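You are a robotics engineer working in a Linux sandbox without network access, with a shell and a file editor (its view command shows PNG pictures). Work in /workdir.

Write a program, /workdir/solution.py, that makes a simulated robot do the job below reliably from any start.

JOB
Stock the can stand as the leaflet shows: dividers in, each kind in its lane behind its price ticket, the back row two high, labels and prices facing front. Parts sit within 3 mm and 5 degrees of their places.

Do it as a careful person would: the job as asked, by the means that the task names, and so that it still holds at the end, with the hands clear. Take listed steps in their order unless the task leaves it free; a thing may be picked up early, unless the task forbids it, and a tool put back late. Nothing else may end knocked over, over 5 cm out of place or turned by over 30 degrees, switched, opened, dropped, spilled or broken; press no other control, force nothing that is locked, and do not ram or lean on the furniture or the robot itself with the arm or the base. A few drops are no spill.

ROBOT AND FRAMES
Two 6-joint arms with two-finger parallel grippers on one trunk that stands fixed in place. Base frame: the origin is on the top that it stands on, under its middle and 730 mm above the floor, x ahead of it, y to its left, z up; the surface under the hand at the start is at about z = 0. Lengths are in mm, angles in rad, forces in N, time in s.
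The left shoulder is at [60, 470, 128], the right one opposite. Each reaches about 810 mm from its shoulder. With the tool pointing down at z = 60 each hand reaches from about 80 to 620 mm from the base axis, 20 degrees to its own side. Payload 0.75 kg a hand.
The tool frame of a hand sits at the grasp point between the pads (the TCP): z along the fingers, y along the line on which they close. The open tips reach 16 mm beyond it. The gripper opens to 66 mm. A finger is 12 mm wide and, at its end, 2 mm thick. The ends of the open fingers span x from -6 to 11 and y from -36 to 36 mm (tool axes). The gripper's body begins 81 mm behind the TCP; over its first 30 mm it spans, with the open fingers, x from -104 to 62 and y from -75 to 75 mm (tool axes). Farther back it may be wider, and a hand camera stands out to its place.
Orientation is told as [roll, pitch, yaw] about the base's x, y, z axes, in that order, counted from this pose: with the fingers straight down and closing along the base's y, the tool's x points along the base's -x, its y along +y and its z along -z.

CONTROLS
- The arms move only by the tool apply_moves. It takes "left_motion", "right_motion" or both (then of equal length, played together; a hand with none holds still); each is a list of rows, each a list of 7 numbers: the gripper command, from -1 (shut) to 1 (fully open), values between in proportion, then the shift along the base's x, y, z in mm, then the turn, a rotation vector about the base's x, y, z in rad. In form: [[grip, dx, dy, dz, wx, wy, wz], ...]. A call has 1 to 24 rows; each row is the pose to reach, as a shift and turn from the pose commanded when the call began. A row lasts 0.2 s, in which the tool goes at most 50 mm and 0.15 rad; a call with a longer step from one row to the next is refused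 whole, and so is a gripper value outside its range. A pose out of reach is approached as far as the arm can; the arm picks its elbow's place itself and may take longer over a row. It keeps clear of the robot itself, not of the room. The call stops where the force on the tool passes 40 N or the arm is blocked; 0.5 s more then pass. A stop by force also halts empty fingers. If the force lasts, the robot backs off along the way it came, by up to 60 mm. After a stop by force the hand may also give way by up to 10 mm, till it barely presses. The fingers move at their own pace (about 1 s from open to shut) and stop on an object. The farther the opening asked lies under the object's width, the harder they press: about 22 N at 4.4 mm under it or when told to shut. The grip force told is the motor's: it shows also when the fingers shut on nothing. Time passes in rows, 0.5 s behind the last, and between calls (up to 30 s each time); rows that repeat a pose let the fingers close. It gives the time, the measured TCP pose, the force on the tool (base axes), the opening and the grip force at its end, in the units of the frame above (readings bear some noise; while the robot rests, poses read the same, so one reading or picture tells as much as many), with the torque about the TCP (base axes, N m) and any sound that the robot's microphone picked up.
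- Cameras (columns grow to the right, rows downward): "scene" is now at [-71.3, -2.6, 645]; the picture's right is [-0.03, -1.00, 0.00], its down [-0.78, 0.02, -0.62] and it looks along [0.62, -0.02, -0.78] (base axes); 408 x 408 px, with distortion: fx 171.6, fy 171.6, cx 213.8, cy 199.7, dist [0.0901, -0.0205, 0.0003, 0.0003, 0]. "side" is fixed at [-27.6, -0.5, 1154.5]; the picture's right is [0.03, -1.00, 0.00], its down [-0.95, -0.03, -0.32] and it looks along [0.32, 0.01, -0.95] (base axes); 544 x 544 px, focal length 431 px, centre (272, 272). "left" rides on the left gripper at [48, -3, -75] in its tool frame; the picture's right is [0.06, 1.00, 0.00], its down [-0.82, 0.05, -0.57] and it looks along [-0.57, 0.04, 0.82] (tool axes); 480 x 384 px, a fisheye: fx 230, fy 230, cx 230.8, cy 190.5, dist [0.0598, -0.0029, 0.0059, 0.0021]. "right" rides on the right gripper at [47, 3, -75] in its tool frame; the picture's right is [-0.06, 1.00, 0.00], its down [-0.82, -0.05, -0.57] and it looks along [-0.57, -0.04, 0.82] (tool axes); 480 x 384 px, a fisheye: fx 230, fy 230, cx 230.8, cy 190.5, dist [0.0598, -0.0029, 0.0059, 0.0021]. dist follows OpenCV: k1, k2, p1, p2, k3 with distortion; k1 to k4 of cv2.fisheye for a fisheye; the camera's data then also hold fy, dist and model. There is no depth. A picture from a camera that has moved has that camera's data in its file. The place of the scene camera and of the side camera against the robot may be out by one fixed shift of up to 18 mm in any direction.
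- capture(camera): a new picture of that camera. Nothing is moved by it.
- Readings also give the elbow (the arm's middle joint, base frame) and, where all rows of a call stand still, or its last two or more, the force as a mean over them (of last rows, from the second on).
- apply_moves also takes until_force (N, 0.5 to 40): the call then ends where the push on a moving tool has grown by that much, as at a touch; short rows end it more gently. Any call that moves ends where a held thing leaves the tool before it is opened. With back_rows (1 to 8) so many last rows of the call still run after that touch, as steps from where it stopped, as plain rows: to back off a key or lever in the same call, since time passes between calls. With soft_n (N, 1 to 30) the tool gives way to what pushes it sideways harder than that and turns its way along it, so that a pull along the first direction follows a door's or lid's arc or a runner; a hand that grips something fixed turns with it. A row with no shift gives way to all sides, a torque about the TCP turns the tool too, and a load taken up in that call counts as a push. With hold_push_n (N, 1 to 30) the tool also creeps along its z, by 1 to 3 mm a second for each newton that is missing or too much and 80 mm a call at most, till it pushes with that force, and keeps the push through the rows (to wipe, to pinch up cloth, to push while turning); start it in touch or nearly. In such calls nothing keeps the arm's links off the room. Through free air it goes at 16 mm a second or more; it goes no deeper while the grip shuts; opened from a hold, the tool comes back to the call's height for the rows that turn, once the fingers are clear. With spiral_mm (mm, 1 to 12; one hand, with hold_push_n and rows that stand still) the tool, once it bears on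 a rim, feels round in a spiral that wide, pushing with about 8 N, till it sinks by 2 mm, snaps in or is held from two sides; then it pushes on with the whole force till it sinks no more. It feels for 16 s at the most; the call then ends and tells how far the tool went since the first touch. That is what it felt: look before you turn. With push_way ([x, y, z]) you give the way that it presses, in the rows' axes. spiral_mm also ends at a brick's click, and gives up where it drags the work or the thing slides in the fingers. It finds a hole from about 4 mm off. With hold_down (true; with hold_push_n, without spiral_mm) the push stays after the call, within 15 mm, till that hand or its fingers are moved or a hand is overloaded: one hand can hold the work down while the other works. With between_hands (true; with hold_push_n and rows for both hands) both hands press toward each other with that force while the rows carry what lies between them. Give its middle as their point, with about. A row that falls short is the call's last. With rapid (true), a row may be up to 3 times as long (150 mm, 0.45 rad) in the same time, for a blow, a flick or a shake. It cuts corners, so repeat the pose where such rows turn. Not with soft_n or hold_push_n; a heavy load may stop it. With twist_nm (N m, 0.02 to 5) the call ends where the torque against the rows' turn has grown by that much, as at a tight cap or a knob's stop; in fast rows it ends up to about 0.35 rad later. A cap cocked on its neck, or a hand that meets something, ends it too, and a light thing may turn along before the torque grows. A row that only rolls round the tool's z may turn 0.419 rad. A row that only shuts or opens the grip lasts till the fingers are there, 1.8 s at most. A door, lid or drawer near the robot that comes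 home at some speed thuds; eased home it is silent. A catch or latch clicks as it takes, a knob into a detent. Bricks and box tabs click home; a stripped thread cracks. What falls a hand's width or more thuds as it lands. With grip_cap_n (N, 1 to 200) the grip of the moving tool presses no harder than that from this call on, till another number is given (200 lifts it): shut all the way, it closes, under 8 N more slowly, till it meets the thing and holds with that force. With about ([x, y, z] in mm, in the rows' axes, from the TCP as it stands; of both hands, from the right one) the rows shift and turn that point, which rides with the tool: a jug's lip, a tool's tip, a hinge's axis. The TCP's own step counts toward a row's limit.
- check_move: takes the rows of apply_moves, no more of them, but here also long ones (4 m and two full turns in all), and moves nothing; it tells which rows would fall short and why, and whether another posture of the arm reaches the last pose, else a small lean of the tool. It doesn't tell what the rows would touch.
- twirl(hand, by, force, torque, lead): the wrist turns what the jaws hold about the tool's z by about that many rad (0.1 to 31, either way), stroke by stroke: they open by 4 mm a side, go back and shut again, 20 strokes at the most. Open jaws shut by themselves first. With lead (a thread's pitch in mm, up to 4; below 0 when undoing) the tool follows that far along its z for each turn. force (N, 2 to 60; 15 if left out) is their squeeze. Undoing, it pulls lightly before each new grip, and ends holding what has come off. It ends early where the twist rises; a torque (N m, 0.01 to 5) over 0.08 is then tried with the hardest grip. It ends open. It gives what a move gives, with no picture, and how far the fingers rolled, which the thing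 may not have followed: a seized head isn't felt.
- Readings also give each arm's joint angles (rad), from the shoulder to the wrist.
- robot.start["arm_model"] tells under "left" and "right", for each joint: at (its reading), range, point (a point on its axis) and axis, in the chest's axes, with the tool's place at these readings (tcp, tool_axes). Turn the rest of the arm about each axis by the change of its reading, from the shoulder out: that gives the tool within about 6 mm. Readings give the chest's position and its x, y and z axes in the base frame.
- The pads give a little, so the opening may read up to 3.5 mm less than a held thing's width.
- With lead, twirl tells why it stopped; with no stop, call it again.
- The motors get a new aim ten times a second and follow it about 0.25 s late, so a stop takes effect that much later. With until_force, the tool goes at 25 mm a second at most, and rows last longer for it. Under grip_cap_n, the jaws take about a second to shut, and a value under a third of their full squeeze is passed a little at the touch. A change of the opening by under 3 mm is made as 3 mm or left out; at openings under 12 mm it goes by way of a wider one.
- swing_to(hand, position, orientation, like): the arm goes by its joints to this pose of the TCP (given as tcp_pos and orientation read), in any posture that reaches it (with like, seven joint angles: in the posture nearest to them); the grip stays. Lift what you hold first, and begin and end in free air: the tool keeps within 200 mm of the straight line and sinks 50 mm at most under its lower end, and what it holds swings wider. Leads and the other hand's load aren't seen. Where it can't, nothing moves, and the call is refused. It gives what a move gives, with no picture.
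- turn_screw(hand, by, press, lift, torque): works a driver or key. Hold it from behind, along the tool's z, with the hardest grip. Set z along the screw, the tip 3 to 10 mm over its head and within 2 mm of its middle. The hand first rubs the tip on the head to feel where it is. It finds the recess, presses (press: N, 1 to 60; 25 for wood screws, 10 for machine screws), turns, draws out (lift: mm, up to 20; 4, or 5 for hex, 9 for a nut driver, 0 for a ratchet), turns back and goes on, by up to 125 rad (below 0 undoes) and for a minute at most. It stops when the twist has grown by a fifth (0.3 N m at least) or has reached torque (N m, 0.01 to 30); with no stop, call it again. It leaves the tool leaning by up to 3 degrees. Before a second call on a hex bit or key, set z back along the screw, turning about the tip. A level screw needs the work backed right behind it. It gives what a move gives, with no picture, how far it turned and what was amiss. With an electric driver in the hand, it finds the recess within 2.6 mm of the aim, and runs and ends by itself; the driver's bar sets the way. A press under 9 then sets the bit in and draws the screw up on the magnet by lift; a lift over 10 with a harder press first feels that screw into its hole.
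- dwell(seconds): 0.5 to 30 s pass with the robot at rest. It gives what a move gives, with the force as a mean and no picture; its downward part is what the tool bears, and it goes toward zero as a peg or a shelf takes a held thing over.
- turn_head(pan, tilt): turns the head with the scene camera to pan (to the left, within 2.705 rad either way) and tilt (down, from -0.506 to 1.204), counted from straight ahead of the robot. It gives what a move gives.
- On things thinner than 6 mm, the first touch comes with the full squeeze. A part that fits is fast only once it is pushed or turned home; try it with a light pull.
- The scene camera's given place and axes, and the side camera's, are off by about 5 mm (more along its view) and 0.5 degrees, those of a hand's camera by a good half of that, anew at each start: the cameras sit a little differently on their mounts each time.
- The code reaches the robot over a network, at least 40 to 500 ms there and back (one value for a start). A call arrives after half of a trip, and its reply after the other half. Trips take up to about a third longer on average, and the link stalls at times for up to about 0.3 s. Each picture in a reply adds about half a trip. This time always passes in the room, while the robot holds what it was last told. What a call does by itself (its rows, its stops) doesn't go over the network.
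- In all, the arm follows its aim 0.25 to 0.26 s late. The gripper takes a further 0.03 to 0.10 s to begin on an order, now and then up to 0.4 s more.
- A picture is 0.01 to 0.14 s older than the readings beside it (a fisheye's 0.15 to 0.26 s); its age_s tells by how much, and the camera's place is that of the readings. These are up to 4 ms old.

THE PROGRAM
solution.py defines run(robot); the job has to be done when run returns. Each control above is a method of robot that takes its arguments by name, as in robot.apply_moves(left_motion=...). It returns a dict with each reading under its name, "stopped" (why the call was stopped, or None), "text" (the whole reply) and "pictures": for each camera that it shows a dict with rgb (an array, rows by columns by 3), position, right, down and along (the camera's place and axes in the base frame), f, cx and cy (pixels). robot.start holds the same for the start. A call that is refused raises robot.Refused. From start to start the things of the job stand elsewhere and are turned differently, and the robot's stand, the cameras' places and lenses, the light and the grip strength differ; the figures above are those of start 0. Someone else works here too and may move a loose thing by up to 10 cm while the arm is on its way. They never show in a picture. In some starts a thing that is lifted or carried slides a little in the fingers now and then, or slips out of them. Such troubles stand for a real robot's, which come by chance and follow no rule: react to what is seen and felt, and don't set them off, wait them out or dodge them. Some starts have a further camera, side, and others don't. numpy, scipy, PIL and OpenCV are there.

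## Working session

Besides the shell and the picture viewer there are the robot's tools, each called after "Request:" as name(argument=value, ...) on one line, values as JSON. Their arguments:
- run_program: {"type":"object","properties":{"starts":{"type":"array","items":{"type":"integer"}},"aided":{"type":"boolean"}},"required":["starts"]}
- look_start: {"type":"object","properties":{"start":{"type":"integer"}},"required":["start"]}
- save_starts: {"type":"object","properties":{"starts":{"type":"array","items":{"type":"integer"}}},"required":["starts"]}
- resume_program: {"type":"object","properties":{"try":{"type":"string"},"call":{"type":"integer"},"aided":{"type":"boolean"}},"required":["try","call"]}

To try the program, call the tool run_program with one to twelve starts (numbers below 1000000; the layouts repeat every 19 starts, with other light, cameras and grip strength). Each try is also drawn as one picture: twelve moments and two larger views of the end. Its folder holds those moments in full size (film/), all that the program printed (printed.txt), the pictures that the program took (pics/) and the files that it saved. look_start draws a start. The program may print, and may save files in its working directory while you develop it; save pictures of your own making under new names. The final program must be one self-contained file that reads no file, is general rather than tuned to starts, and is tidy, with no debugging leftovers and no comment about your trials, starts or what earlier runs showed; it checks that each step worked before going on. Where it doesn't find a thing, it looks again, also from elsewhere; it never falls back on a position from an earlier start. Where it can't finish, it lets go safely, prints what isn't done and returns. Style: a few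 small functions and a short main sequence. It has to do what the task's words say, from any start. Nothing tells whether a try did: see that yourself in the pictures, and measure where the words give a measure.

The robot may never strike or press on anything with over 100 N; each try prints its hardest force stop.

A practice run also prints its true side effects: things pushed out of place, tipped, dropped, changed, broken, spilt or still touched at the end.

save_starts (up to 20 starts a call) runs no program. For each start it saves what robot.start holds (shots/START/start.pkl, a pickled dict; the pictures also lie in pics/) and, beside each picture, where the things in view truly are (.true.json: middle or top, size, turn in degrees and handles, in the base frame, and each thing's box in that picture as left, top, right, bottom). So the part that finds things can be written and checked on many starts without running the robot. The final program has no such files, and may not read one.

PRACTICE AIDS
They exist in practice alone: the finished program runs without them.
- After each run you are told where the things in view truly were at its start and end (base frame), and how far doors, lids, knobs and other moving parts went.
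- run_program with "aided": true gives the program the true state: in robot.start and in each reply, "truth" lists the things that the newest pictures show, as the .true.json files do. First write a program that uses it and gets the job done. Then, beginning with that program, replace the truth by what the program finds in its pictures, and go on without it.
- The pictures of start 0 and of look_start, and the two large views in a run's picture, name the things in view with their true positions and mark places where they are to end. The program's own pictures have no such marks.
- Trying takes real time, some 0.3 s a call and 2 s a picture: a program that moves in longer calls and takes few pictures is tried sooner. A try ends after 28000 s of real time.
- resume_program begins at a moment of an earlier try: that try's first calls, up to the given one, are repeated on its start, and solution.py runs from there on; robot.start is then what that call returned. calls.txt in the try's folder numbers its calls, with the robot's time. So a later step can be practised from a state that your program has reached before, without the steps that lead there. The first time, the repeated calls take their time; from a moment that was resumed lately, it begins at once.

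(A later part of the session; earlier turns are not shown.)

```bash
cd /workdir && cat build.sh && wc -l src/*.py dev/*.py && cat src/10_geometry.py src/20_shapes.py
```

```text
#!/bin/bash
# build.sh [dev main files]: no argument = final program
cd /workdir; cat src/*.py > core.py
if [ $# = 0 ]; then cp core.py solution.py; else cat core.py dev/tail.py "$@" > solution.py; fi
python3 -c "import ast;ast.parse(open('/workdir/solution.py').read())" && python3 -c "import core"
   90 src/10_geometry.py
  148 src/20_shapes.py
  149 src/30_vision.py
  137 src/40_arm.py
   93 src/50_scene.py
   42 dev/base.py
   18 dev/e1.py
   25 dev/e2.py
   14 dev/e3.py
   12 dev/m1.py
   48 dev/tail.py
  776 total
"""Stocks the can stand: dividers, price tickets, back row, front row, top row.

All places are given in the stand's frame: the origin is on the table under the middle of the
stand's front, x points to its back, y to the robot's left, z up. A part's frame has its origin
in the middle of its foot and lies parallel to the stand's when the part is in its place.
"""
import base64
import itertools
import zlib

import cv2
import numpy as np
from scipy.spatial import ConvexHull
from scipy.spatial.transform import Rotation

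DEG = np.pi / 180


# ---------------------------------------------------------------- poses

def pose(shift=(0, 0, 0), turn=(0, 0, 0)):
    """A 4 x 4 pose from a shift and a rotation vector."""
    T = np.eye(4)
    T[:3, :3] = cv2.Rodrigues(np.array(turn, float))[0]
    T[:3, 3] = shift
    return T


def flat(x, y, z=0.0, yaw=0.0):
    return pose((x, y, z), (0, 0, yaw))


def frame(origin, axes):
    """The pose with this origin and these (rounded) axes."""
    u, _, v = np.linalg.svd(np.array(axes, float).T)
    T = pose(origin)
    T[:3, :3] = u @ v
    return T


def inv(T):
    back = np.eye(4)
    back[:3, :3] = T[:3, :3].T
    back[:3, 3] = -T[:3, :3].T @ T[:3, 3]
    return back


def carry(T, points):
    return np.asarray(points, float) @ T[:3, :3].T + T[:3, 3]


def six(T):
    """A pose as shift and rotation vector."""
    return np.concatenate([T[:3, 3], Rotation.from_matrix(T[:3, :3]).as_rotvec()])


def gap(A, B):
    """The shift and turn that lead from pose A to pose B, in the outer frame's axes."""
    return np.concatenate([B[:3, 3] - A[:3, 3], six(B @ inv(A))[3:]])


def moved(T, step):
    """Pose T shifted, and turned about its own origin, in the outer frame's axes."""
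    step = np.concatenate([step, np.zeros(6 - len(step))])
    return pose(T[:3, 3] + step[:3], step[3:]) @ pose(-T[:3, 3]) @ T


def yaw_of(T):
    return np.arctan2(T[1, 0] - T[0, 1], T[0, 0] + T[1, 1])


def wrap(angle):
    return (angle + np.pi) % (2 * np.pi) - np.pi


def doubt(shift, turn, about=np.eye(4)):
    """Covariance of a pose from deviations (mm, degrees) along the axes of the frame 'about'."""
    R = about[:3, :3]
    lever = np.block([[R, np.cross(about[:3, 3], R.T).T], [np.zeros((3, 3)), R]])
    sigma = np.concatenate([np.broadcast_to(shift, 3), np.broadcast_to(turn, 3) * DEG])
    return lever @ np.diag(sigma ** 2) @ lever.T


DOWN = np.diag([-1.0, 1.0, -1.0, 1.0])


def hand_pose(point, heading, tilt):
    """Fingertips at a point, pointing down and tilted toward the heading; they close across it."""
    return flat(*point, heading) @ pose(turn=(0, -tilt, 0)) @ DOWN


# ---------------------------------------------------------------- shapes of the things

PITCH, LIP_BACK, RAIL_FRONT, RAIL_BACK, WALL_FRONT, WALL_BACK = 68.2, 20.3, 82.4, 100.3, 162.6, 174.9
LIP_TOP, FRONT_FLOOR, RAIL_TOP, BACK_FLOOR, WALL_TOP = 27.1, 17.4, 60.6, 52.9, 100.1
INNER, OUTER, TICKET_SLOT = 132.7, 142.0, 10.2
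CAN_RADIUS, CAN_HEIGHT, TICKET_HEIGHT = 26.5, 88.0, 40.0
DIVIDER_SIDE = [(-70, 0), (70, 0), (70, 90), (35, 90), (-70, 42)]


class Shape:
    """Convex solids, and sample points on the edges that a camera sees of them."""

    def __init__(self):
        self.solids, self.corners = [], []
        self.samples = np.zeros((0, 3, 3))

    def solid(self, corners):
        corners = np.array(corners, float)
        self.corners.append(corners)
        self.solids.append(np.unique(ConvexHull(corners).equations.round(6), axis=0))

    def prism(self, side, y0, y1):
        self.solid([(x, y, z) for x, z in side for y in (y0, y1)])

    def box(self, x0, x1, y0, y1, top):
        self.prism([(x0, 0), (x1, 0), (x1, top), (x0, top)], y0, y1)

    def line(self, *corners, dark=(0, 0, 0), step=4.0):
        """Adds edges; 'dark' points to their darker side where that is known."""
        for a, b in itertools.pairwise(np.array(corners, float)):
            length = np.linalg.norm(b - a)
            shares = np.linspace(0, 1, max(1, int(length / step)) + 2)[1:-1]
            rows = [(a + share * (b - a), (b - a) / length * step, dark) for share in shares]
            self.samples = np.concatenate([self.samples, rows])

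    def edges(self, eye):
        """The samples (point, step along the edge, darker side) that the shape itself leaves in view."""
        return self.samples[~self.hides(eye, self.samples[:, 0], -0.3)]

    def hides(self, eye, points, grow):
        """Which points lie behind or within the shape, grown by some mm, as seen from the eye."""
        hit = np.zeros(len(points), bool)
        for planes in self.solids:
            rate = (points - eye) @ planes[:, :3].T
            rate[np.abs(rate) < 1e-9] = 1e-9
            reach = (grow - planes[:, 3] - planes[:, :3] @ eye) / rate
            enter = np.where(rate < 0, reach, 0).max(1, initial=0)
            hit |= enter < np.where(rate > 0, reach, 1).min(1, initial=1)
        return hit


class CanShape(Shape):
    """A can: its outline depends on where it is seen from."""

    def __init__(self):
        super().__init__()
        self.solid(np.concatenate([self.ring(np.arange(16) * np.pi / 8, z)[:, 0] for z in (0, CAN_HEIGHT)]))

    @staticmethod
    def ring(angles, z, radius=CAN_RADIUS):
        out = np.stack([np.cos(angles), np.sin(angles), 0 * angles], 1)
        along = np.cross((0, 0, 1), out) * 2.0
        return np.stack([out * radius + (0, 0, z), along, 0 * out], 1)

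    def edges(self, eye):
        facing = np.arctan2(eye[1], eye[0])
        half = np.arccos(min(1.0, CAN_RADIUS / np.hypot(eye[0], eye[1])))
        turns = np.linspace(-np.pi, np.pi, 80, endpoint=False)
        front = np.abs(turns) < half
        parts = [self.ring(facing + turns[front], 0.5)]
        parts.append(self.ring(facing + turns[~front if eye[2] > CAN_HEIGHT else front], CAN_HEIGHT - 0.5))
        if half > 0.3:
            for z in np.arange(5, CAN_HEIGHT - 4, 3.0):
                parts.append(self.ring(facing + np.array([-half, half]), z, CAN_RADIUS - 0.5))
                parts[-1][:, 1] = (0, 0, 3)
        return np.concatenate(parts)


def stand_shape():
    shape = Shape()
    shape.box(0, LIP_BACK, -INNER, INNER, LIP_TOP)
    shape.box(WALL_FRONT, WALL_BACK, -INNER, INNER, WALL_TOP)
    for x, z in (0, 0), (0, LIP_TOP), (LIP_BACK, LIP_TOP), (WALL_FRONT, WALL_TOP), (WALL_BACK, WALL_TOP):
        shape.line((x, -INNER, z), (x, INNER, z))
    front = [(LIP_BACK, FRONT_FLOOR), (RAIL_FRONT, FRONT_FLOOR), (RAIL_FRONT, RAIL_TOP), (RAIL_BACK, RAIL_TOP)]
    back = [(RAIL_BACK, BACK_FLOOR), (WALL_FRONT, BACK_FLOOR)]
    for lane in range(4):
        middle = (1.5 - lane) * PITCH
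        right, left = middle - PITCH / 2 + 3.35, middle + PITCH / 2 - 3.35
        for (x0, top), (x1, _) in front[:2], front[2:], back:
            shape.box(x0, x1, right, left, top)
        for x, z in front[1:] + back[1:]:
            shape.line((x, right, z), (x, left, z))
        for y, slot in (right, -int(lane < 3)), (left, int(lane > 0)):
            for steps in front, back:
                shape.line(*[(x, y, z) for x, z in steps], dark=(0, slot, 0))
        for side in -1, 1:
            x, y = TICKET_SLOT + 1.8 * side, middle + 25.9 * side
            shape.line((x, middle - 25.9, LIP_TOP), (x, middle + 25.9, LIP_TOP), dark=(-side, 0, 0))
            shape.line((TICKET_SLOT - 2, y, LIP_TOP), (TICKET_SLOT + 2, y, LIP_TOP), dark=(0, -side, 0))
    wall = [(0.3, 0), (WALL_BACK, 0), (WALL_BACK, WALL_TOP), (129.5, WALL_TOP), (0.3, 45.6)]
    inside = [(WALL_FRONT, BACK_FLOOR), (WALL_FRONT, WALL_TOP)] + wall[3:] + [(0.3, LIP_TOP)]
    for side in -1, 1:
        shape.prism(wall, side * INNER, side * OUTER)
        shape.line(*[(x, side * OUTER, z) for x, z in wall + wall[:1]])
        shape.line(*[(x, side * INNER, z) for x, z in inside])
    return shape


def divider_shape():
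    shape = Shape()
    shape.prism(DIVIDER_SIDE, -3, 3)
    for y in -3, 3:
        shape.line(*[(x, y, z) for x, z in [(70, 20)] + DIVIDER_SIDE[2:] + DIVIDER_SIDE[:1]], step=2.5)
    for x, z in DIVIDER_SIDE[0], DIVIDER_SIDE[2]:
        shape.line((x, -2, z), (x, 2, z), step=1.0)
    return shape


def ticket_shape():
    shape = Shape()
    shape.box(-1.5, 1.5, -25, 25, TICKET_HEIGHT)
    for x in -1.5, 1.5:
        shape.line((x, -25, 0), (x, -25, TICKET_HEIGHT), (x, 25, TICKET_HEIGHT), (x, 25, 0), (x, -25, 0), step=2.0)
    for y, z in itertools.product((-25, 25), (0, TICKET_HEIGHT)):
        shape.line((-1, y, z), (1, y, z), step=1.0)
    return shape


def finger_shape(opening):
    """Both fingers in the fingertips' frame: z along them, y as they close, x toward the camera."""
    shape = Shape()
    wedge = [(x, y, 0) for x in (-4.8, 4.8) for y in (0, 2.3)]
    wedge += [(x, y, z) for x, z, outer in ((15.5, -53, 25), (9, -69, 30), (-30, -69, 30)) for y in (6.7, outer)]
    root = [(15, -53), (23, -59), (25, -67), (21, -77), (17, -100), (-31, -100), (-31, -69)]
    for side in -1, 1:
        put = np.diag([1.0, side, 1.0, 1.0]) @ pose((0, opening / 2, 0))
        shape.solid(carry(put, wedge))
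        shape.solid(carry(put, [(x, y, z) for x, z in root for y in (6.5, 33)]))
        shape.line(*carry(put, [(-30, 6.9, -68.7), (-4.8, -0.1, 0), (4.8, -0.1, 0)]), step=1.5)
        shape.line(*carry(put, [(4.8, 2.3, 0), (12.9, 19.25, -39.75)]), step=1.5)
    shape.edges = lambda eye: shape.samples
    return shape


STAND, DIVIDER, TICKET, CAN = stand_shape(), divider_shape(), ticket_shape(), CanShape()
```

```bash
cd /workdir && cat src/30_vision.py src/40_arm.py
```

```text
# ---------------------------------------------------------------- fitting shapes to pictures

class View:
    """A picture, its lens, its camera's pose, and the things known to stand in the way."""

    def __init__(self, picture):
        self.rgb = picture["rgb"]
        self.told = frame(picture["position"], [picture["right"], picture["down"], picture["along"]])
        self.pose = self.told
        self.fisheye = picture.get("model") == "fisheye"
        self.dist = np.concatenate([picture.get("dist", []), np.zeros(4)])
        self.focal = np.array([picture["f"], picture.get("fy", picture["f"])])
        self.centre = np.array([picture["cx"], picture["cy"]]) - 0.5
        log = np.log(cv2.GaussianBlur(self.rgb.astype(np.float32), (0, 0), 0.7) + 40)
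        red, green, blue = log.transpose(2, 0, 1)
        self.tones = np.dstack([log.mean(2), 0.7 * (red - green), 0.7 * (blue - (red + green) / 2)])
        self.in_hand, self.around, self.edge_maps = [], [], {}

    def pixels(self, T, points):
        """Where points of the frame T show."""
        local = carry(inv(self.pose) @ T, points)
        off, k = np.hypot(local[..., 0], local[..., 1]) + 1e-9, self.dist
        if self.fisheye:
            t = np.arctan2(off, local[..., 2])
            bent = t * (1 + t ** 2 * (k[0] + t ** 2 * (k[1] + t ** 2 * (k[2] + t ** 2 * k[3]))))
        else:
            t = np.minimum(off / np.maximum(local[..., 2], 1e-3), 1.9)
            bent = t * (1 + t ** 2 * (k[0] + t ** 2 * k[1]))
        return local[..., :2] * (bent / off)[..., None] * self.focal + self.centre

    def inside(self, uv):
        framed = np.all((uv > 4) & (uv < np.array(self.rgb.shape[1::-1]) - 5), -1)
        return framed & (np.linalg.norm(uv - self.centre, axis=-1) < (250 if self.fisheye else 999))

    def eye(self, T):
        return (inv(T) @ self.pose)[:3, 3]

    def shows(self, T, points, but=None):
        """Which points of the frame T are in the picture and not hidden by anything known."""
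        seen = self.inside(self.pixels(T, points))
        blocks = self.around + [(key, shape, self.pose @ P, grow) for key, shape, P, grow in self.in_hand]
        for key, shape, P, grow in blocks:
            if key is not but:
                seen[seen] = ~shape.hides(self.eye(P), carry(inv(P) @ T, points[seen]), grow)
        return seen

    def edge_map(self, blur):
        """Strength of the edges across each of eight directions, less its local level."""
        if blur not in self.edge_maps:
            gx, gy = (cv2.Sobel(self.tones, cv2.CV_32F, i, 1 - i, scale=1 / 8) for i in (1, 0))
            maps = []
            for c, s in [(float(np.cos(a)), float(np.sin(a))) for a in np.arange(8) * np.pi / 8]:
                across, along = ((gx * c + gy * s) ** 2).sum(2), ((gy * c - gx * s) ** 2).sum(2)
                strength = np.maximum(across - 2 * along, 0) / (across + 0.03 ** 2)
                maps.append(cv2.GaussianBlur(strength, (0, 0), blur) - cv2.GaussianBlur(strength, (0, 0), 3 * blur + 1))
            self.edge_maps[blur] = np.array(maps)
        return self.edge_maps[blur]


def sample(image, uv):
    uv = uv.astype(np.float32)
    return cv2.remap(image, uv[..., 0], uv[..., 1], cv2.INTER_LINEAR, borderMode=cv2.BORDER_REPLICATE)


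def outline(view, shape, T, but):
    """The shape's visible edge samples: points, pixels, unit normals, darker side, weight."""
    samples = shape.edges(view.eye(T))
    points, along, dark = samples[view.shows(T, samples[:, 0], but)].transpose(1, 0, 2)
    uv = view.pixels(T, points)
    tangent = (view.pixels(T, points + 0.1 * along) - uv) * 10
    length = np.linalg.norm(tangent, axis=1) + 1e-9
    normal = tangent[:, ::-1] * (-1, 1) / length[:, None]
    darker = np.sign(((view.pixels(T, points + 0.2 * dark) - uv) * normal).sum(1).round(9))
    return points, uv, normal, darker, np.minimum(length / 4, 1)


def edge_peaks(view, uv, normal, darker, reach):
    """Offsets and strengths of the picture's edges along each normal."""
    steps = np.arange(-reach - 2, reach + 3.0)
    line = uv[:, None] + steps[:, None] * normal[:, None]
    profile = sum(sample(view.tones, line + k * normal[:, None, ::-1] * (1, -1)) for k in (-1.5, 0, 1.5)) / 3
    slope = (profile[:, 2:] - profile[:, :-2]) / 2
    signed = np.maximum(-darker[:, None] * slope[..., 0], 0)
    rise = np.where(darker[:, None] == 0, np.linalg.norm(slope, axis=2), signed)
    a, b, c = rise[:, :-2], rise[:, 1:-1], rise[:, 2:]
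    peak = (b > a) & (b >= c)
    offset = steps[2:-2] + peak * 0.5 * (a - c) / np.minimum(a - 2 * b + c, -1e-9)
    return offset, peak * b ** 2 / (b ** 2 + 0.03 ** 2)


class Fit:
    """A shape's pose in a picture, the share of its outline found there, and how firmly that fixes it."""

    def __init__(self, T, support=0.0, amount=0.0, firmness=np.zeros((6, 6))):
        self.pose, self.support, self.amount, self.firmness = T, support, amount, firmness


def refine(view, shape, start, prior, spread, but, reaches):
    """Draws the shape's outline onto the nearest edges of the picture, weighed against the prior pose."""
    T, pull = start, np.linalg.inv(spread)
    for reach in reaches:
        points, uv, normal, darker, weight = outline(view, shape, T, but)
        if len(points) < 8:
            return Fit(start)
        offset, strength = edge_peaks(view, uv, normal, darker, reach)
        flow = np.stack([((view.pixels(T @ pose(e[:3], e[3:]), points) - uv) * normal).sum(1) / e.sum()
                         for e in np.diag([0.1] * 3 + [0.001] * 3)], 1)
        away, step = six(inv(prior) @ T), np.zeros(6)
        for width in np.geomspace(reach / 2, max(reach / 6, 0.6), 6):
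            match = strength * np.exp(-0.5 * ((offset - (flow @ step)[:, None]) / width) ** 2)
            found = match.sum(1)
            trust = weight * found / (found + 0.15) / (2 * width) ** 2
            firmness = flow.T @ (flow * trust[:, None])
            target = (match * offset).sum(1) / (found + 1e-9)
            step = np.linalg.solve(firmness + pull, flow.T @ (trust * target) - pull @ away)
        T = T @ pose(step[:3], step[3:])
    return Fit(T, np.minimum(found, 1) @ weight / weight.sum(), weight.sum(), firmness)


def edge_scores(view, shape, T, steps, but, blur):
    """How well the shape's outline meets edges after each of many small steps (shift, turn) from T."""
    points, _, normal, _, weight = outline(view, shape, T, but)
    if weight.sum() < 4:
        return np.zeros(len(steps))
    some = np.searchsorted(np.cumsum(weight), np.linspace(0.01, 0.99, min(160, len(points))) * weight.sum())
    way = np.round(np.arctan2(normal[some, 1], normal[some, 0]) * 8 / np.pi).astype(int) % 8
    turns = Rotation.from_rotvec(steps[:, 3:]).as_matrix()
    uv = view.pixels(T, points[some] @ turns.transpose(0, 2, 1) + steps[:, None, :3])
    u, v = np.clip(uv.round().astype(int), 0, np.array(view.rgb.shape[1::-1]) - 1).transpose(2, 0, 1)
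    return view.edge_map(blur)[way, v, u].mean(1)


def locate(view, shape, prior, spread, but=None, draws=0):
    """The best fit of a shape near a prior pose; with draws, that many poses of the spread are tried first."""
    starts = [prior]
    if draws:
        steps = np.random.default_rng(0).multivariate_normal(np.zeros(6), spread, draws)
        best = np.argsort(-edge_scores(view, shape, prior, steps, but, 2.0 if view.fisheye else 1.0))[:6]
        starts += [prior @ pose(step[:3], step[3:]) for step in steps[best]]
    reaches = (8, 4, 3) if view.fisheye else (3, 2)
    fits = [refine(view, shape, start, prior, spread, but, reaches) for start in starts]
    return max(fits, key=lambda fit: fit.support - 0.002 * oddness(prior, fit.pose, spread))


def oddness(prior, T, spread):
    away = six(inv(prior) @ T)
    return away @ np.linalg.solve(spread, away)


# ---------------------------------------------------------------- the arms

JOINTS = [0, 1, 3, 4, 5, 6]
FINGERTIPS = pose((3.4, 0, 15))
OPEN, SHUT = 66.0, 0.0


class Trouble(Exception):
    """A step did not work."""


class Arm:
    """One arm. Its readings are corrected by offsets that the pictures of the stand teach."""

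    def __init__(self, robot, name, state, own):
        self.robot, self.name, self.state, self.own = robot, name, state, own
        model = robot.start["arm_model"][name]
        chest = frame(robot.start["chest position"], robot.start["chest axes"])
        self.q = self.zero = np.array(model["at"])[JOINTS]
        self.limits = np.array(model["range"])[JOINTS].T
        self.points = carry(chest, np.array(model["point"])[JOINTS])
        axes = np.array(model["axis"])[JOINTS] @ chest[:3, :3].T
        self.axes = axes / np.linalg.norm(axes, axis=1, keepdims=True)
        self.tool = chest @ frame(model["tcp"], model["tool_axes"])
        self.side = 1 if name == "left" else -1
        self.lag, self.bias = np.zeros(6), np.eye(4)
        self.grip, self.held, self.hold = OPEN, None, None
        self.told_mount = inv(self.read(robot.start)) @ View(robot.start["pictures"][name]).told
        self.mount = inv(FINGERTIPS) @ self.told_mount

    def chain(self, q):
        """The TCP's pose in the base frame at these joint angles, and its Jacobian."""
        T, points, axes = np.eye(4), [], []
        for point, axis, turn in zip(self.points, self.axes, q - self.zero):
            points.append(carry(T, point))
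            axes.append(T[:3, :3] @ axis)
            joint = pose(point, axis * turn)
            joint[:3, 3] -= joint[:3, :3] @ point
            T = T @ joint
        T = T @ self.tool
        return T, np.vstack([np.cross(axes, T[:3, 3] - points).T, np.transpose(axes)])

    def solve(self, T, q):
        """The joint angles near q that bring the TCP nearest to a pose in the base frame."""
        scale = np.array([1, 1, 1, 200, 200, 200])
        for _ in range(30):
            now, jacobian = self.chain(q)
            miss, jacobian = gap(now, T) * scale, jacobian * scale[:, None]
            if np.abs(miss).max() < 0.02:
                break
            step = np.linalg.solve(jacobian.T @ jacobian + 25 * np.eye(6), jacobian.T @ miss)
            q = np.clip(q + step * min(1, 0.4 / np.abs(step).max()), *self.limits)
            q[2] = max(q[2], 0.22)
        return q

    def read(self, reply):
        turn = Rotation.from_euler("xyz", reply[self.name + "_orientation"]).as_rotvec()
        T = pose(reply[self.name + "_tcp_pos"], turn) @ DOWN
        self.q = self.solve(T, np.array(reply[self.name + "_joint angles"])[JOINTS])
        self.opening = reply[self.name + "_opening"]
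        return T

    def offsets(self, state):
        """The base's pose, the joints' offsets and the fingertips' pose on the TCP."""
        own = state[self.own]
        return flat(state[0], state[1], 0, state[2]), own[:6], FINGERTIPS @ pose(own[6:9], own[9:])

    def modelled(self, state):
        base, joints, tips = self.offsets(state)
        return base @ self.chain(self.q + joints)[0] @ tips

    @property
    def tips(self):
        """The fingertips' true pose."""
        return self.modelled(self.state) @ self.bias

    @property
    def shoulder(self):
        return carry(self.offsets(self.state)[0], self.points[1])

    def aims(self, path):
        """The poses to command along a path: each joint is led by the play that its friction makes."""
        base, joints, tips = self.offsets(self.state)
        q, lag, aims = self.q, self.lag, []
        for T in path:
            goal = self.solve(inv(base) @ T @ inv(tips @ self.bias), q + joints) - joints
            share = np.clip((np.abs(goal - q) - 0.0005) / (0.3 * self.play(goal)), 0, 1)
            q, lag = goal, lag + share * (np.sign(goal - q) * self.play(goal) - lag)
            aims.append(q + lag)
        return aims

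    def play(self, q):
        lever = np.linalg.norm((self.chain(q)[0][:3, 3] - self.points[1])[:2])
        return np.array([2.5, 5 + 0.032 * lever, 3.5, 2, 3, 2]) / 1000

    def command(self, aims, pace=40.0, rest=1, free=True):
        """Plays joint aims as rows of at most 'pace' mm, and keeps track of how the joints lag."""
        poses = [self.chain(self.q + self.lag)[0]]
        for aim in aims:
            last, step = poses[-1], gap(poses[-1], self.chain(aim)[0])
            count = int(max(np.linalg.norm(step[:3]) / pace, np.linalg.norm(step[3:]) / 0.14)) + 1
            poses += [moved(last, step * (i + 1) / count) for i in range(count)]
        poses += [poses[-1]] * rest
        for first in range(0, len(poses) - 1, 24):
            rows = [[self.grip / 33 - 1, *map(float, gap(poses[first], T))] for T in poses[first + 1:first + 25]]
            reply = self.robot.apply_moves(**{self.name + "_motion": rows})
            self.read(reply)
            if reply["stopped"]:
                self.lag = np.zeros(6)
                raise Trouble(f"the {self.name} arm was stopped: {reply['stopped']}")
        self.lag = aims[-1] - self.q
        if free:
            self.lag = np.clip(self.lag, -self.play(self.q), self.play(self.q))

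    def glide(self, *goals, pace=35.0, free=True):
        """Moves the fingertips through poses along straight lines."""
        path = [self.tips]
        for goal in goals:
            last, step = path[-1], gap(path[-1], goal)
            count = int(max(np.linalg.norm(step[:3]) / pace, np.linalg.norm(step[3:]) / 0.12)) + 1
            path += [moved(last, step * (i + 1) / count) for i in range(count)]
        self.command(self.aims(path[1:]), min(49.0, 1.4 * pace), free=free)

    def settle(self, goal, within=1.0, point=np.eye(4), tries=5):
        """Corrects until the frame 'point' of the hand is that near (mm) to where the goal puts it."""
        for _ in range(tries):
            miss = gap(self.tips @ point, goal @ point)
            if np.hypot(*miss[:2]) < within and abs(miss[2]) < 2 + within and np.abs(miss[3:]).max() < 0.01 * (1 + within):
                return
            self.glide(goal)

    def set_grip(self, opening):
        rows = 2 + int(abs(opening - self.opening) / 13) if opening > self.opening else 4
        self.grip = opening
        self.command([self.q + self.lag], rest=rows, free=False)
```

```bash
cd /workdir && cat src/50_scene.py dev/tail.py dev/m1.py mont.py
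```

```text
# ---------------------------------------------------------------- what is known of the scene

class Scene:
    """The robot, its calibration against the stand, and the parts as last seen."""

    def __init__(self, robot):
        self.robot, self.parts = robot, []
        self.state = np.zeros(27)
        one_arm = [0.5 * DEG] * 3 + [3 * DEG, 2 * DEG, 3 * DEG] + [1.2] * 3 + [0.3 * DEG] * 3
        self.spread = np.diag(np.array([14, 14, 1.5 * DEG] + one_arm * 2) ** 2)
        self.left = Arm(robot, "left", self.state, slice(3, 15))
        self.right = Arm(robot, "right", self.state, slice(15, 27))
        self.arms = self.left, self.right

    def capture(self, camera):
        view = View(self.robot.capture(camera=camera)["pictures"][camera])
        view.around = [(STAND, STAND, np.eye(4), 0.5)]
        view.around += [(part, part.shape, part.pose, 1.0) for part in self.parts if part.pose is not None]
        return view

    def look(self, arm, draws=0):
        """A picture from a hand; what it shows of the stand corrects the arm's calibration."""
        view = self.capture(arm.name)
        q = arm.solve(view.told @ inv(arm.told_mount), arm.q)
        arm.q, arm.lag = q, arm.lag + arm.q - q
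        view.pose = arm.modelled(self.state) @ arm.mount
        view.in_hand = [(arm, finger_shape(arm.opening), inv(arm.mount), 1.5)]
        if arm.held:
            view.in_hand.append((arm.held, arm.held.shape, inv(arm.mount) @ arm.hold, 2.0))
        self.calibrate(arm, view, draws)
        arm.bias = inv(arm.modelled(self.state)) @ view.pose @ inv(arm.mount)
        return view

    def calibrate(self, arm, view, draws):
        """One step of a Kalman filter: the stand's pose in the picture against the expected one."""
        back, steps = inv(arm.modelled(self.state)), 0.01 * np.sqrt(np.diag(self.spread))
        slope = np.stack([-six(arm.modelled(self.state + step) @ back) / step.sum() for step in np.diag(steps)], 1)
        spread = slope @ self.spread @ slope.T + doubt(0.7, 0.2, view.pose)
        view.fit = fit = locate(view, STAND, np.eye(4), spread, STAND, draws)
        view.sure = fit.amount > 40 and fit.support > 0.42 and oddness(np.eye(4), fit.pose, spread) < 60
        if view.sure:
            gain = self.spread @ slope.T
            self.state += gain @ np.linalg.solve(spread, six(fit.pose))
            self.spread -= gain @ np.linalg.solve(spread + np.linalg.inv(fit.firmness + 1e-6 * np.eye(6)), gain.T)
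            view.pose = inv(fit.pose) @ view.pose


def find_stand(scene):
    """Finds the stand in the head camera's picture, and so the robot's place in the stand's frame."""
    for pan, tilt in (0, 0.95), (0.3, 0.8), (-0.3, 0.8):
        scene.robot.turn_head(pan=pan, tilt=tilt)
        view = scene.capture("scene")
        grid = np.array([(x, y, 0, 0, 0, 0) for x in range(-120, 121, 5) for y in range(-120, 121, 5)], float)
        starts = []
        for y, yaw in itertools.product((-120, 120), np.arange(-24, 25, 4) * DEG):
            scores = edge_scores(view, STAND, flat(320, y, 0, yaw), grid, STAND, 1.0)
            starts.append((scores.max(), flat(320, y, 0, yaw) @ pose(grid[scores.argmax(), :3])))
        starts = [T for _, T in sorted(starts, key=lambda start: -start[0])[:6]]
        fits = [locate(view, STAND, T, doubt(8, (0.6, 0.6, 4)), STAND) for T in starts]
        fit = max(fits, key=lambda fit: fit.support)
        if fit.support > 0.4:
            base = inv(flat(*fit.pose[:2, 3], 0, yaw_of(fit.pose)))
            scene.state[:3] = *base[:2, 3], yaw_of(base)
            scene.head = inv(fit.pose)
            return
    raise Trouble("the stand was not found")


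def calibrate_arm(scene, arm):
    """Learns the camera's mount from the fingers, and the joints' offsets from views of the stand."""
    sure, side = 0, arm.side
    for x, y, z, heading, tilt in (0, 130, 190, 35, 5), (10, 150, 170, 85, 10), (-10, 70, 160, 5, 20), (-40, 150, 230, 50, 0):
        arm.glide(hand_pose((x, side * y, z), -side * heading * DEG, tilt * DEG))
        if not sure:
            view = scene.capture(arm.name)
            view.pose, view.around = arm.mount, []
            fit = locate(view, finger_shape(arm.opening), np.eye(4), doubt(3.5, 0.3, arm.mount), draws=1500)
            if fit.support < 0.6:
                continue
            arm.mount = inv(fit.pose) @ arm.mount
        sure += scene.look(arm, draws=6000).sure
        if sure == 3:
            return
    raise Trouble(f"the {arm.name} hand's camera did not make out the stand")


def park(arm):
    """Takes the hand up and back to its own side."""
    x, y, _ = arm.shoulder
    goal = hand_pose((x + 200, y - arm.side * 130, 290), -arm.side * 30 * DEG, 0)
    arm.glide(goal)


# ================= dev logging
import pickle, time, sys, os
np.set_printoptions(precision=1, suppress=True, linewidth=170)
LOG = dict(views=[], moves=[]); LF = open('dev.txt', 'w'); CLOCK = [0, 0]
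def log(*a): print(f'[{CLOCK[1]} {CLOCK[0]:.0f}s]', *a, file=LF, flush=True)
def d6(v): return np.r_[v[:3], np.degrees(v[3:])]
class Spy:
    def __init__(s, r): s.r = r; s.start = r.start; s.Refused = r.Refused; s.truth = r.start.get('truth')
    def __getattr__(s, n):
        def f(**k):
            r = getattr(s.r, n)(**k); CLOCK[1] += 1; CLOCK[0] = r.get('clock', CLOCK[0]); s.truth = r.get('truth', s.truth)
            if n == 'capture':
                p = r['pictures'][k['camera']]; LOG['views'].append(dict(pic={a: b for a, b in p.items() if a != 'rgb'}, cam=k['camera'], truth=r.get('truth'), call=CLOCK[1], fits=[]))
            else:
                s.last = r
                if r.get('stopped') or any(w in r['text'] for w in ('sound', 'short', 'heard', 'left the')): log('TEXT', [l for l in r['text'].split('\n') if not l.startswith(('left_', 'right_', 'chest', 'head', 'clock')) and 'allow a turn' not in l])
            return r
        return f
_look, _locate, _command, _capture = Scene.look, locate, Arm.command, Scene.capture
def shape_name(s): return {id(STAND): 'STAND', id(CAN): 'CAN', id(DIVIDER): 'DIVIDER', id(TICKET): 'TICKET'}.get(id(s), 'FINGERS')
def capture(self, camera):
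    v = _capture(self, camera); v.rec = LOG['views'][-1]; v.rec['pose'] = v.pose
    v.rec['around'] = [(shape_name(s), P, g, getattr(k, 'kind', None)) for k, s, P, g in v.around]
    return v
def look(self, arm, *a, **k):
    before = arm.tips; v = _look(self, arm, *a, **k)
    v.rec.update(pose=v.pose, mount=arm.mount, opening=arm.opening, state=self.state.copy(), q=arm.q, held=arm.held and (shape_name(arm.held.shape), arm.hold, arm.held.kind))
    log('look', arm.name, 'sure' if v.sure else 'UNSURE', 'sup %.2f amt %.0f' % (v.fit.support, v.fit.amount), 'bias', d6(six(arm.bias)), 'jump', d6(gap(before, arm.tips)))
    return v
def locate(view, shape, prior, spread, *a, **k):
    f = _locate(view, shape, prior, spread, *a, **k)
    if hasattr(view, 'rec'): view.rec['fits'].append(dict(shape=shape_name(shape), cam=view.pose, prior=prior, spread=spread, pose=f.pose, support=f.support, amount=f.amount))
    return f
def command(self, aims, *a, **k):
    q0, lag0 = self.q, self.lag
    try: _command(self, aims, *a, **k)
    finally: LOG['moves'].append(dict(arm=self.name, q0=q0, lag0=lag0, aims=aims, q=self.q, held=self.held is not None, free=k.get('free', True), call=CLOCK[1], opening=self.opening, force=self.robot.last[self.name + '_contact_force']))
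_glide = Arm.glide
def glide(self, *goals, **k):
    _glide(self, *goals, **k); log('  glide', self.name, goals[-1][:3, 3], 'miss', d6(gap(goals[-1], self.tips)), 'op %.1f' % self.opening, 'F', self.robot.last[self.name + '_contact_force'])
Scene.look, Scene.capture, Arm.command, Arm.glide = look, capture, command, glide
def dev(main):
    def run(robot):
        LOG['start'] = {k: v for k, v in robot.start.items() if k != 'pictures'}; t = time.time()
        try: main(Spy(robot))
        finally: pickle.dump(LOG, open('dev.pkl', 'wb')); log('real %.0f s, cpu %.0f' % (time.time() - t, time.process_time()))
    return run
def main(robot):
    scene = Scene(robot); find_stand(scene); log('base', scene.state[:3])
    for arm in scene.arms: park(arm)
    scene.capture('scene').rec['pose'] = None; LOG['head'] = scene.head
    for arm in scene.arms:
        calibrate_arm(scene, arm); log('state', scene.state[:2], np.degrees(scene.state[2]), np.degrees(scene.state[arm.own][:6]), scene.state[arm.own][6:9])
        s = arm.side
        for x, y, z, h, t in (-20, 230, 200, 0, 0), (-40, 230, 130, 0, 10), (0, 400, 230, 0, 0), (-60, 400, 160, 0, 15), (20, 330, 170, -50, 20), (60, 420, 170, 60, 10), (100, 440, 170, 100, 0):
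            arm.glide(hand_pose((x, s * y, z), -s * h * DEG, t * DEG)); scene.look(arm)
        arm.glide(moved(arm.tips, (0, 0, 80))); park(arm)
    LOG['state'] = scene.state
run = dev(main)
import sys,cv2,numpy as np
def mont(files,out,cols=3,scale=1.0,crop=None):
    ims=[]
    for f in files:
        im=cv2.imread(f) if isinstance(f,str) else f
        if im is None: continue
        if crop: im=im[crop[1]:crop[3],crop[0]:crop[2]]
        im=cv2.resize(im,None,fx=scale,fy=scale,interpolation=cv2.INTER_CUBIC)
        if isinstance(f,str): cv2.putText(im,f[-32:],(3,12),cv2.FONT_HERSHEY_SIMPLEX,0.4,(0,255,255),1)
        ims.append(im)
    h=max(i.shape[0] for i in ims);w=max(i.shape[1] for i in ims)
    rows=(len(ims)+cols-1)//cols
    M=np.zeros((rows*h,cols*w,3),np.uint8)
    for k,i in enumerate(ims): M[k//cols*h:k//cols*h+i.shape[0],k%cols*w:k%cols*w+i.shape[1]]=i
    cv2.imwrite(out,M)
if __name__=='__main__':
    mont(sys.argv[4:],sys.argv[1],int(sys.argv[2]),float(sys.argv[3]))
```

Request:
run_program(starts=[1,9], aided=true)

```text
start 1: the program ran to its end; ended at 88 s after 51 calls; force stops 0; side effects: none; picture: runs/007_start1/film.png
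truly, at the start (base frame, mm): divider middle [371.0, 228.0, 52.0], turned -79.0 degrees; divider middle [377.0, 201.0, 52.0], turned -79.0 degrees; divider middle [382.0, 173.0, 52.0], turned -79.0 degrees; blue price ticket middle [284.0, -231.0, 27.0], turned -102.0 degrees; yellow price ticket middle [206.0, -214.0, 27.0], turned -102.0 degrees; red price ticket middle [323.0, -239.0, 27.0], turned -102.0 degrees; green price ticket middle [245.0, -223.0, 27.0], turned -102.0 degrees; herring can middle [249.0, 425.0, 48.0], turned -63.0 degrees; pineapple can middle [241.0, -489.0, 48.0], turned -50.0 degrees; tomato paste can middle [322.0, 333.0, 48.0], turned -95.0 degrees; baked beans can middle [323.0, -480.0, 48.0], turned -107.0 degrees; herring can middle [405.0, 324.0, 48.0], turned -145.0 degrees; pineapple can middle [396.0, -388.0, 48.0], turned -96.0 degrees; tomato paste can middle [331.0, 416.0, 48.0], turned -106.0 degrees; baked beans can middle [406.0, -470.0, 48.0], turned -133.0 degrees; herring can middle [414.0, 406.0, 48.0], turned -146.0 degrees
truly, at the end (base frame, mm): divider middle [371.0, 228.0, 52.0], turned -79.0 degrees; divider middle [377.0, 201.0, 52.0], turned -79.0 degrees; divider middle [382.0, 173.0, 52.0], turned -79.0 degrees; blue price ticket middle [284.0, -231.0, 27.0], turned -102.0 degrees; yellow price ticket middle [206.0, -214.0, 27.0], turned -102.0 degrees; red price ticket middle [323.0, -239.0, 27.0], turned -102.0 degrees; green price ticket middle [245.0, -223.0, 27.0], turned -102.0 degrees; herring can middle [249.0, 425.0, 48.0], turned -63.0 degrees; pineapple can middle [241.0, -489.0, 48.0], turned -50.0 degrees; tomato paste can middle [322.0, 333.0, 48.0], turned -95.0 degrees; baked beans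 can middle [323.0, -480.0, 48.0], turned -107.0 degrees; herring can middle [405.0, 324.0, 48.0], turned -145.0 degrees; pineapple can middle [396.0, -388.0, 48.0], turned -96.0 degrees; tomato paste can middle [331.0, 416.0, 48.0], turned -106.0 degrees; baked beans can middle [406.0, -470.0, 48.0], turned -133.0 degrees; herring can middle [414.0, 406.0, 48.0], turned -146.0 degrees

start 9: the program ran to its end; ended at 70 s after 51 calls; force stops 0; side effects: none; picture: runs/007_start9/film.png
truly, at the start (base frame, mm): divider middle [315.0, 214.0, 52.0], turned -77.0 degrees; divider middle [321.0, 187.0, 52.0], turned -77.0 degrees; divider middle [328.0, 160.0, 52.0], turned -77.0 degrees; blue price ticket middle [420.0, -252.0, 27.0], turned -93.0 degrees; yellow price ticket middle [340.0, -248.0, 27.0], turned -93.0 degrees; red price ticket middle [459.0, -254.0, 27.0], turned -93.0 degrees; green price ticket middle [380.0, -250.0, 27.0], turned -93.0 degrees; herring can middle [293.0, 392.0, 48.0], turned -49.0 degrees; pineapple can middle [235.0, -444.0, 48.0], turned -57.0 degrees; tomato paste can middle [386.0, 321.0, 48.0], turned -80.0 degrees; baked beans can middle [318.0, -445.0, 48.0], turned -115.0 degrees; herring can middle [469.0, 332.0, 48.0], turned -131.0 degrees; pineapple can middle [402.0, -364.0, 48.0], turned -104.0 degrees; tomato paste can middle [375.0, 403.0, 48.0], turned -92.0 degrees; baked beans can middle [401.0, -447.0, 48.0], turned -141.0 degrees; herring can middle [457.0, 414.0, 48.0], turned -132.0 degrees
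truly, at the end (base frame, mm): divider middle [315.0, 214.0, 52.0], turned -77.0 degrees; divider middle [321.0, 187.0, 52.0], turned -77.0 degrees; divider middle [328.0, 160.0, 52.0], turned -77.0 degrees; blue price ticket middle [420.0, -252.0, 27.0], turned -93.0 degrees; yellow price ticket middle [340.0, -248.0, 27.0], turned -93.0 degrees; red price ticket middle [459.0, -254.0, 27.0], turned -93.0 degrees; green price ticket middle [380.0, -250.0, 27.0], turned -93.0 degrees; herring can middle [293.0, 392.0, 48.0], turned -49.0 degrees; pineapple can middle [235.0, -444.0, 48.0], turned -57.0 degrees; tomato paste can middle [386.0, 321.0, 48.0], turned -80.0 degrees; baked beans can middle [318.0, -445.0, 48.0], turned -115.0 degrees; herring can middle [469.0, 332.0, 48.0], turned -131.0 degrees; pineapple can middle [402.0, -364.0, 48.0], turned -104.0 degrees; tomato paste can middle [375.0, 403.0, 48.0], turned -92.0 degrees; baked beans can middle [401.0, -447.0, 48.0], turned -141.0 degrees; herring can middle [457.0, 414.0, 48.0], turned -132.0 degrees
```

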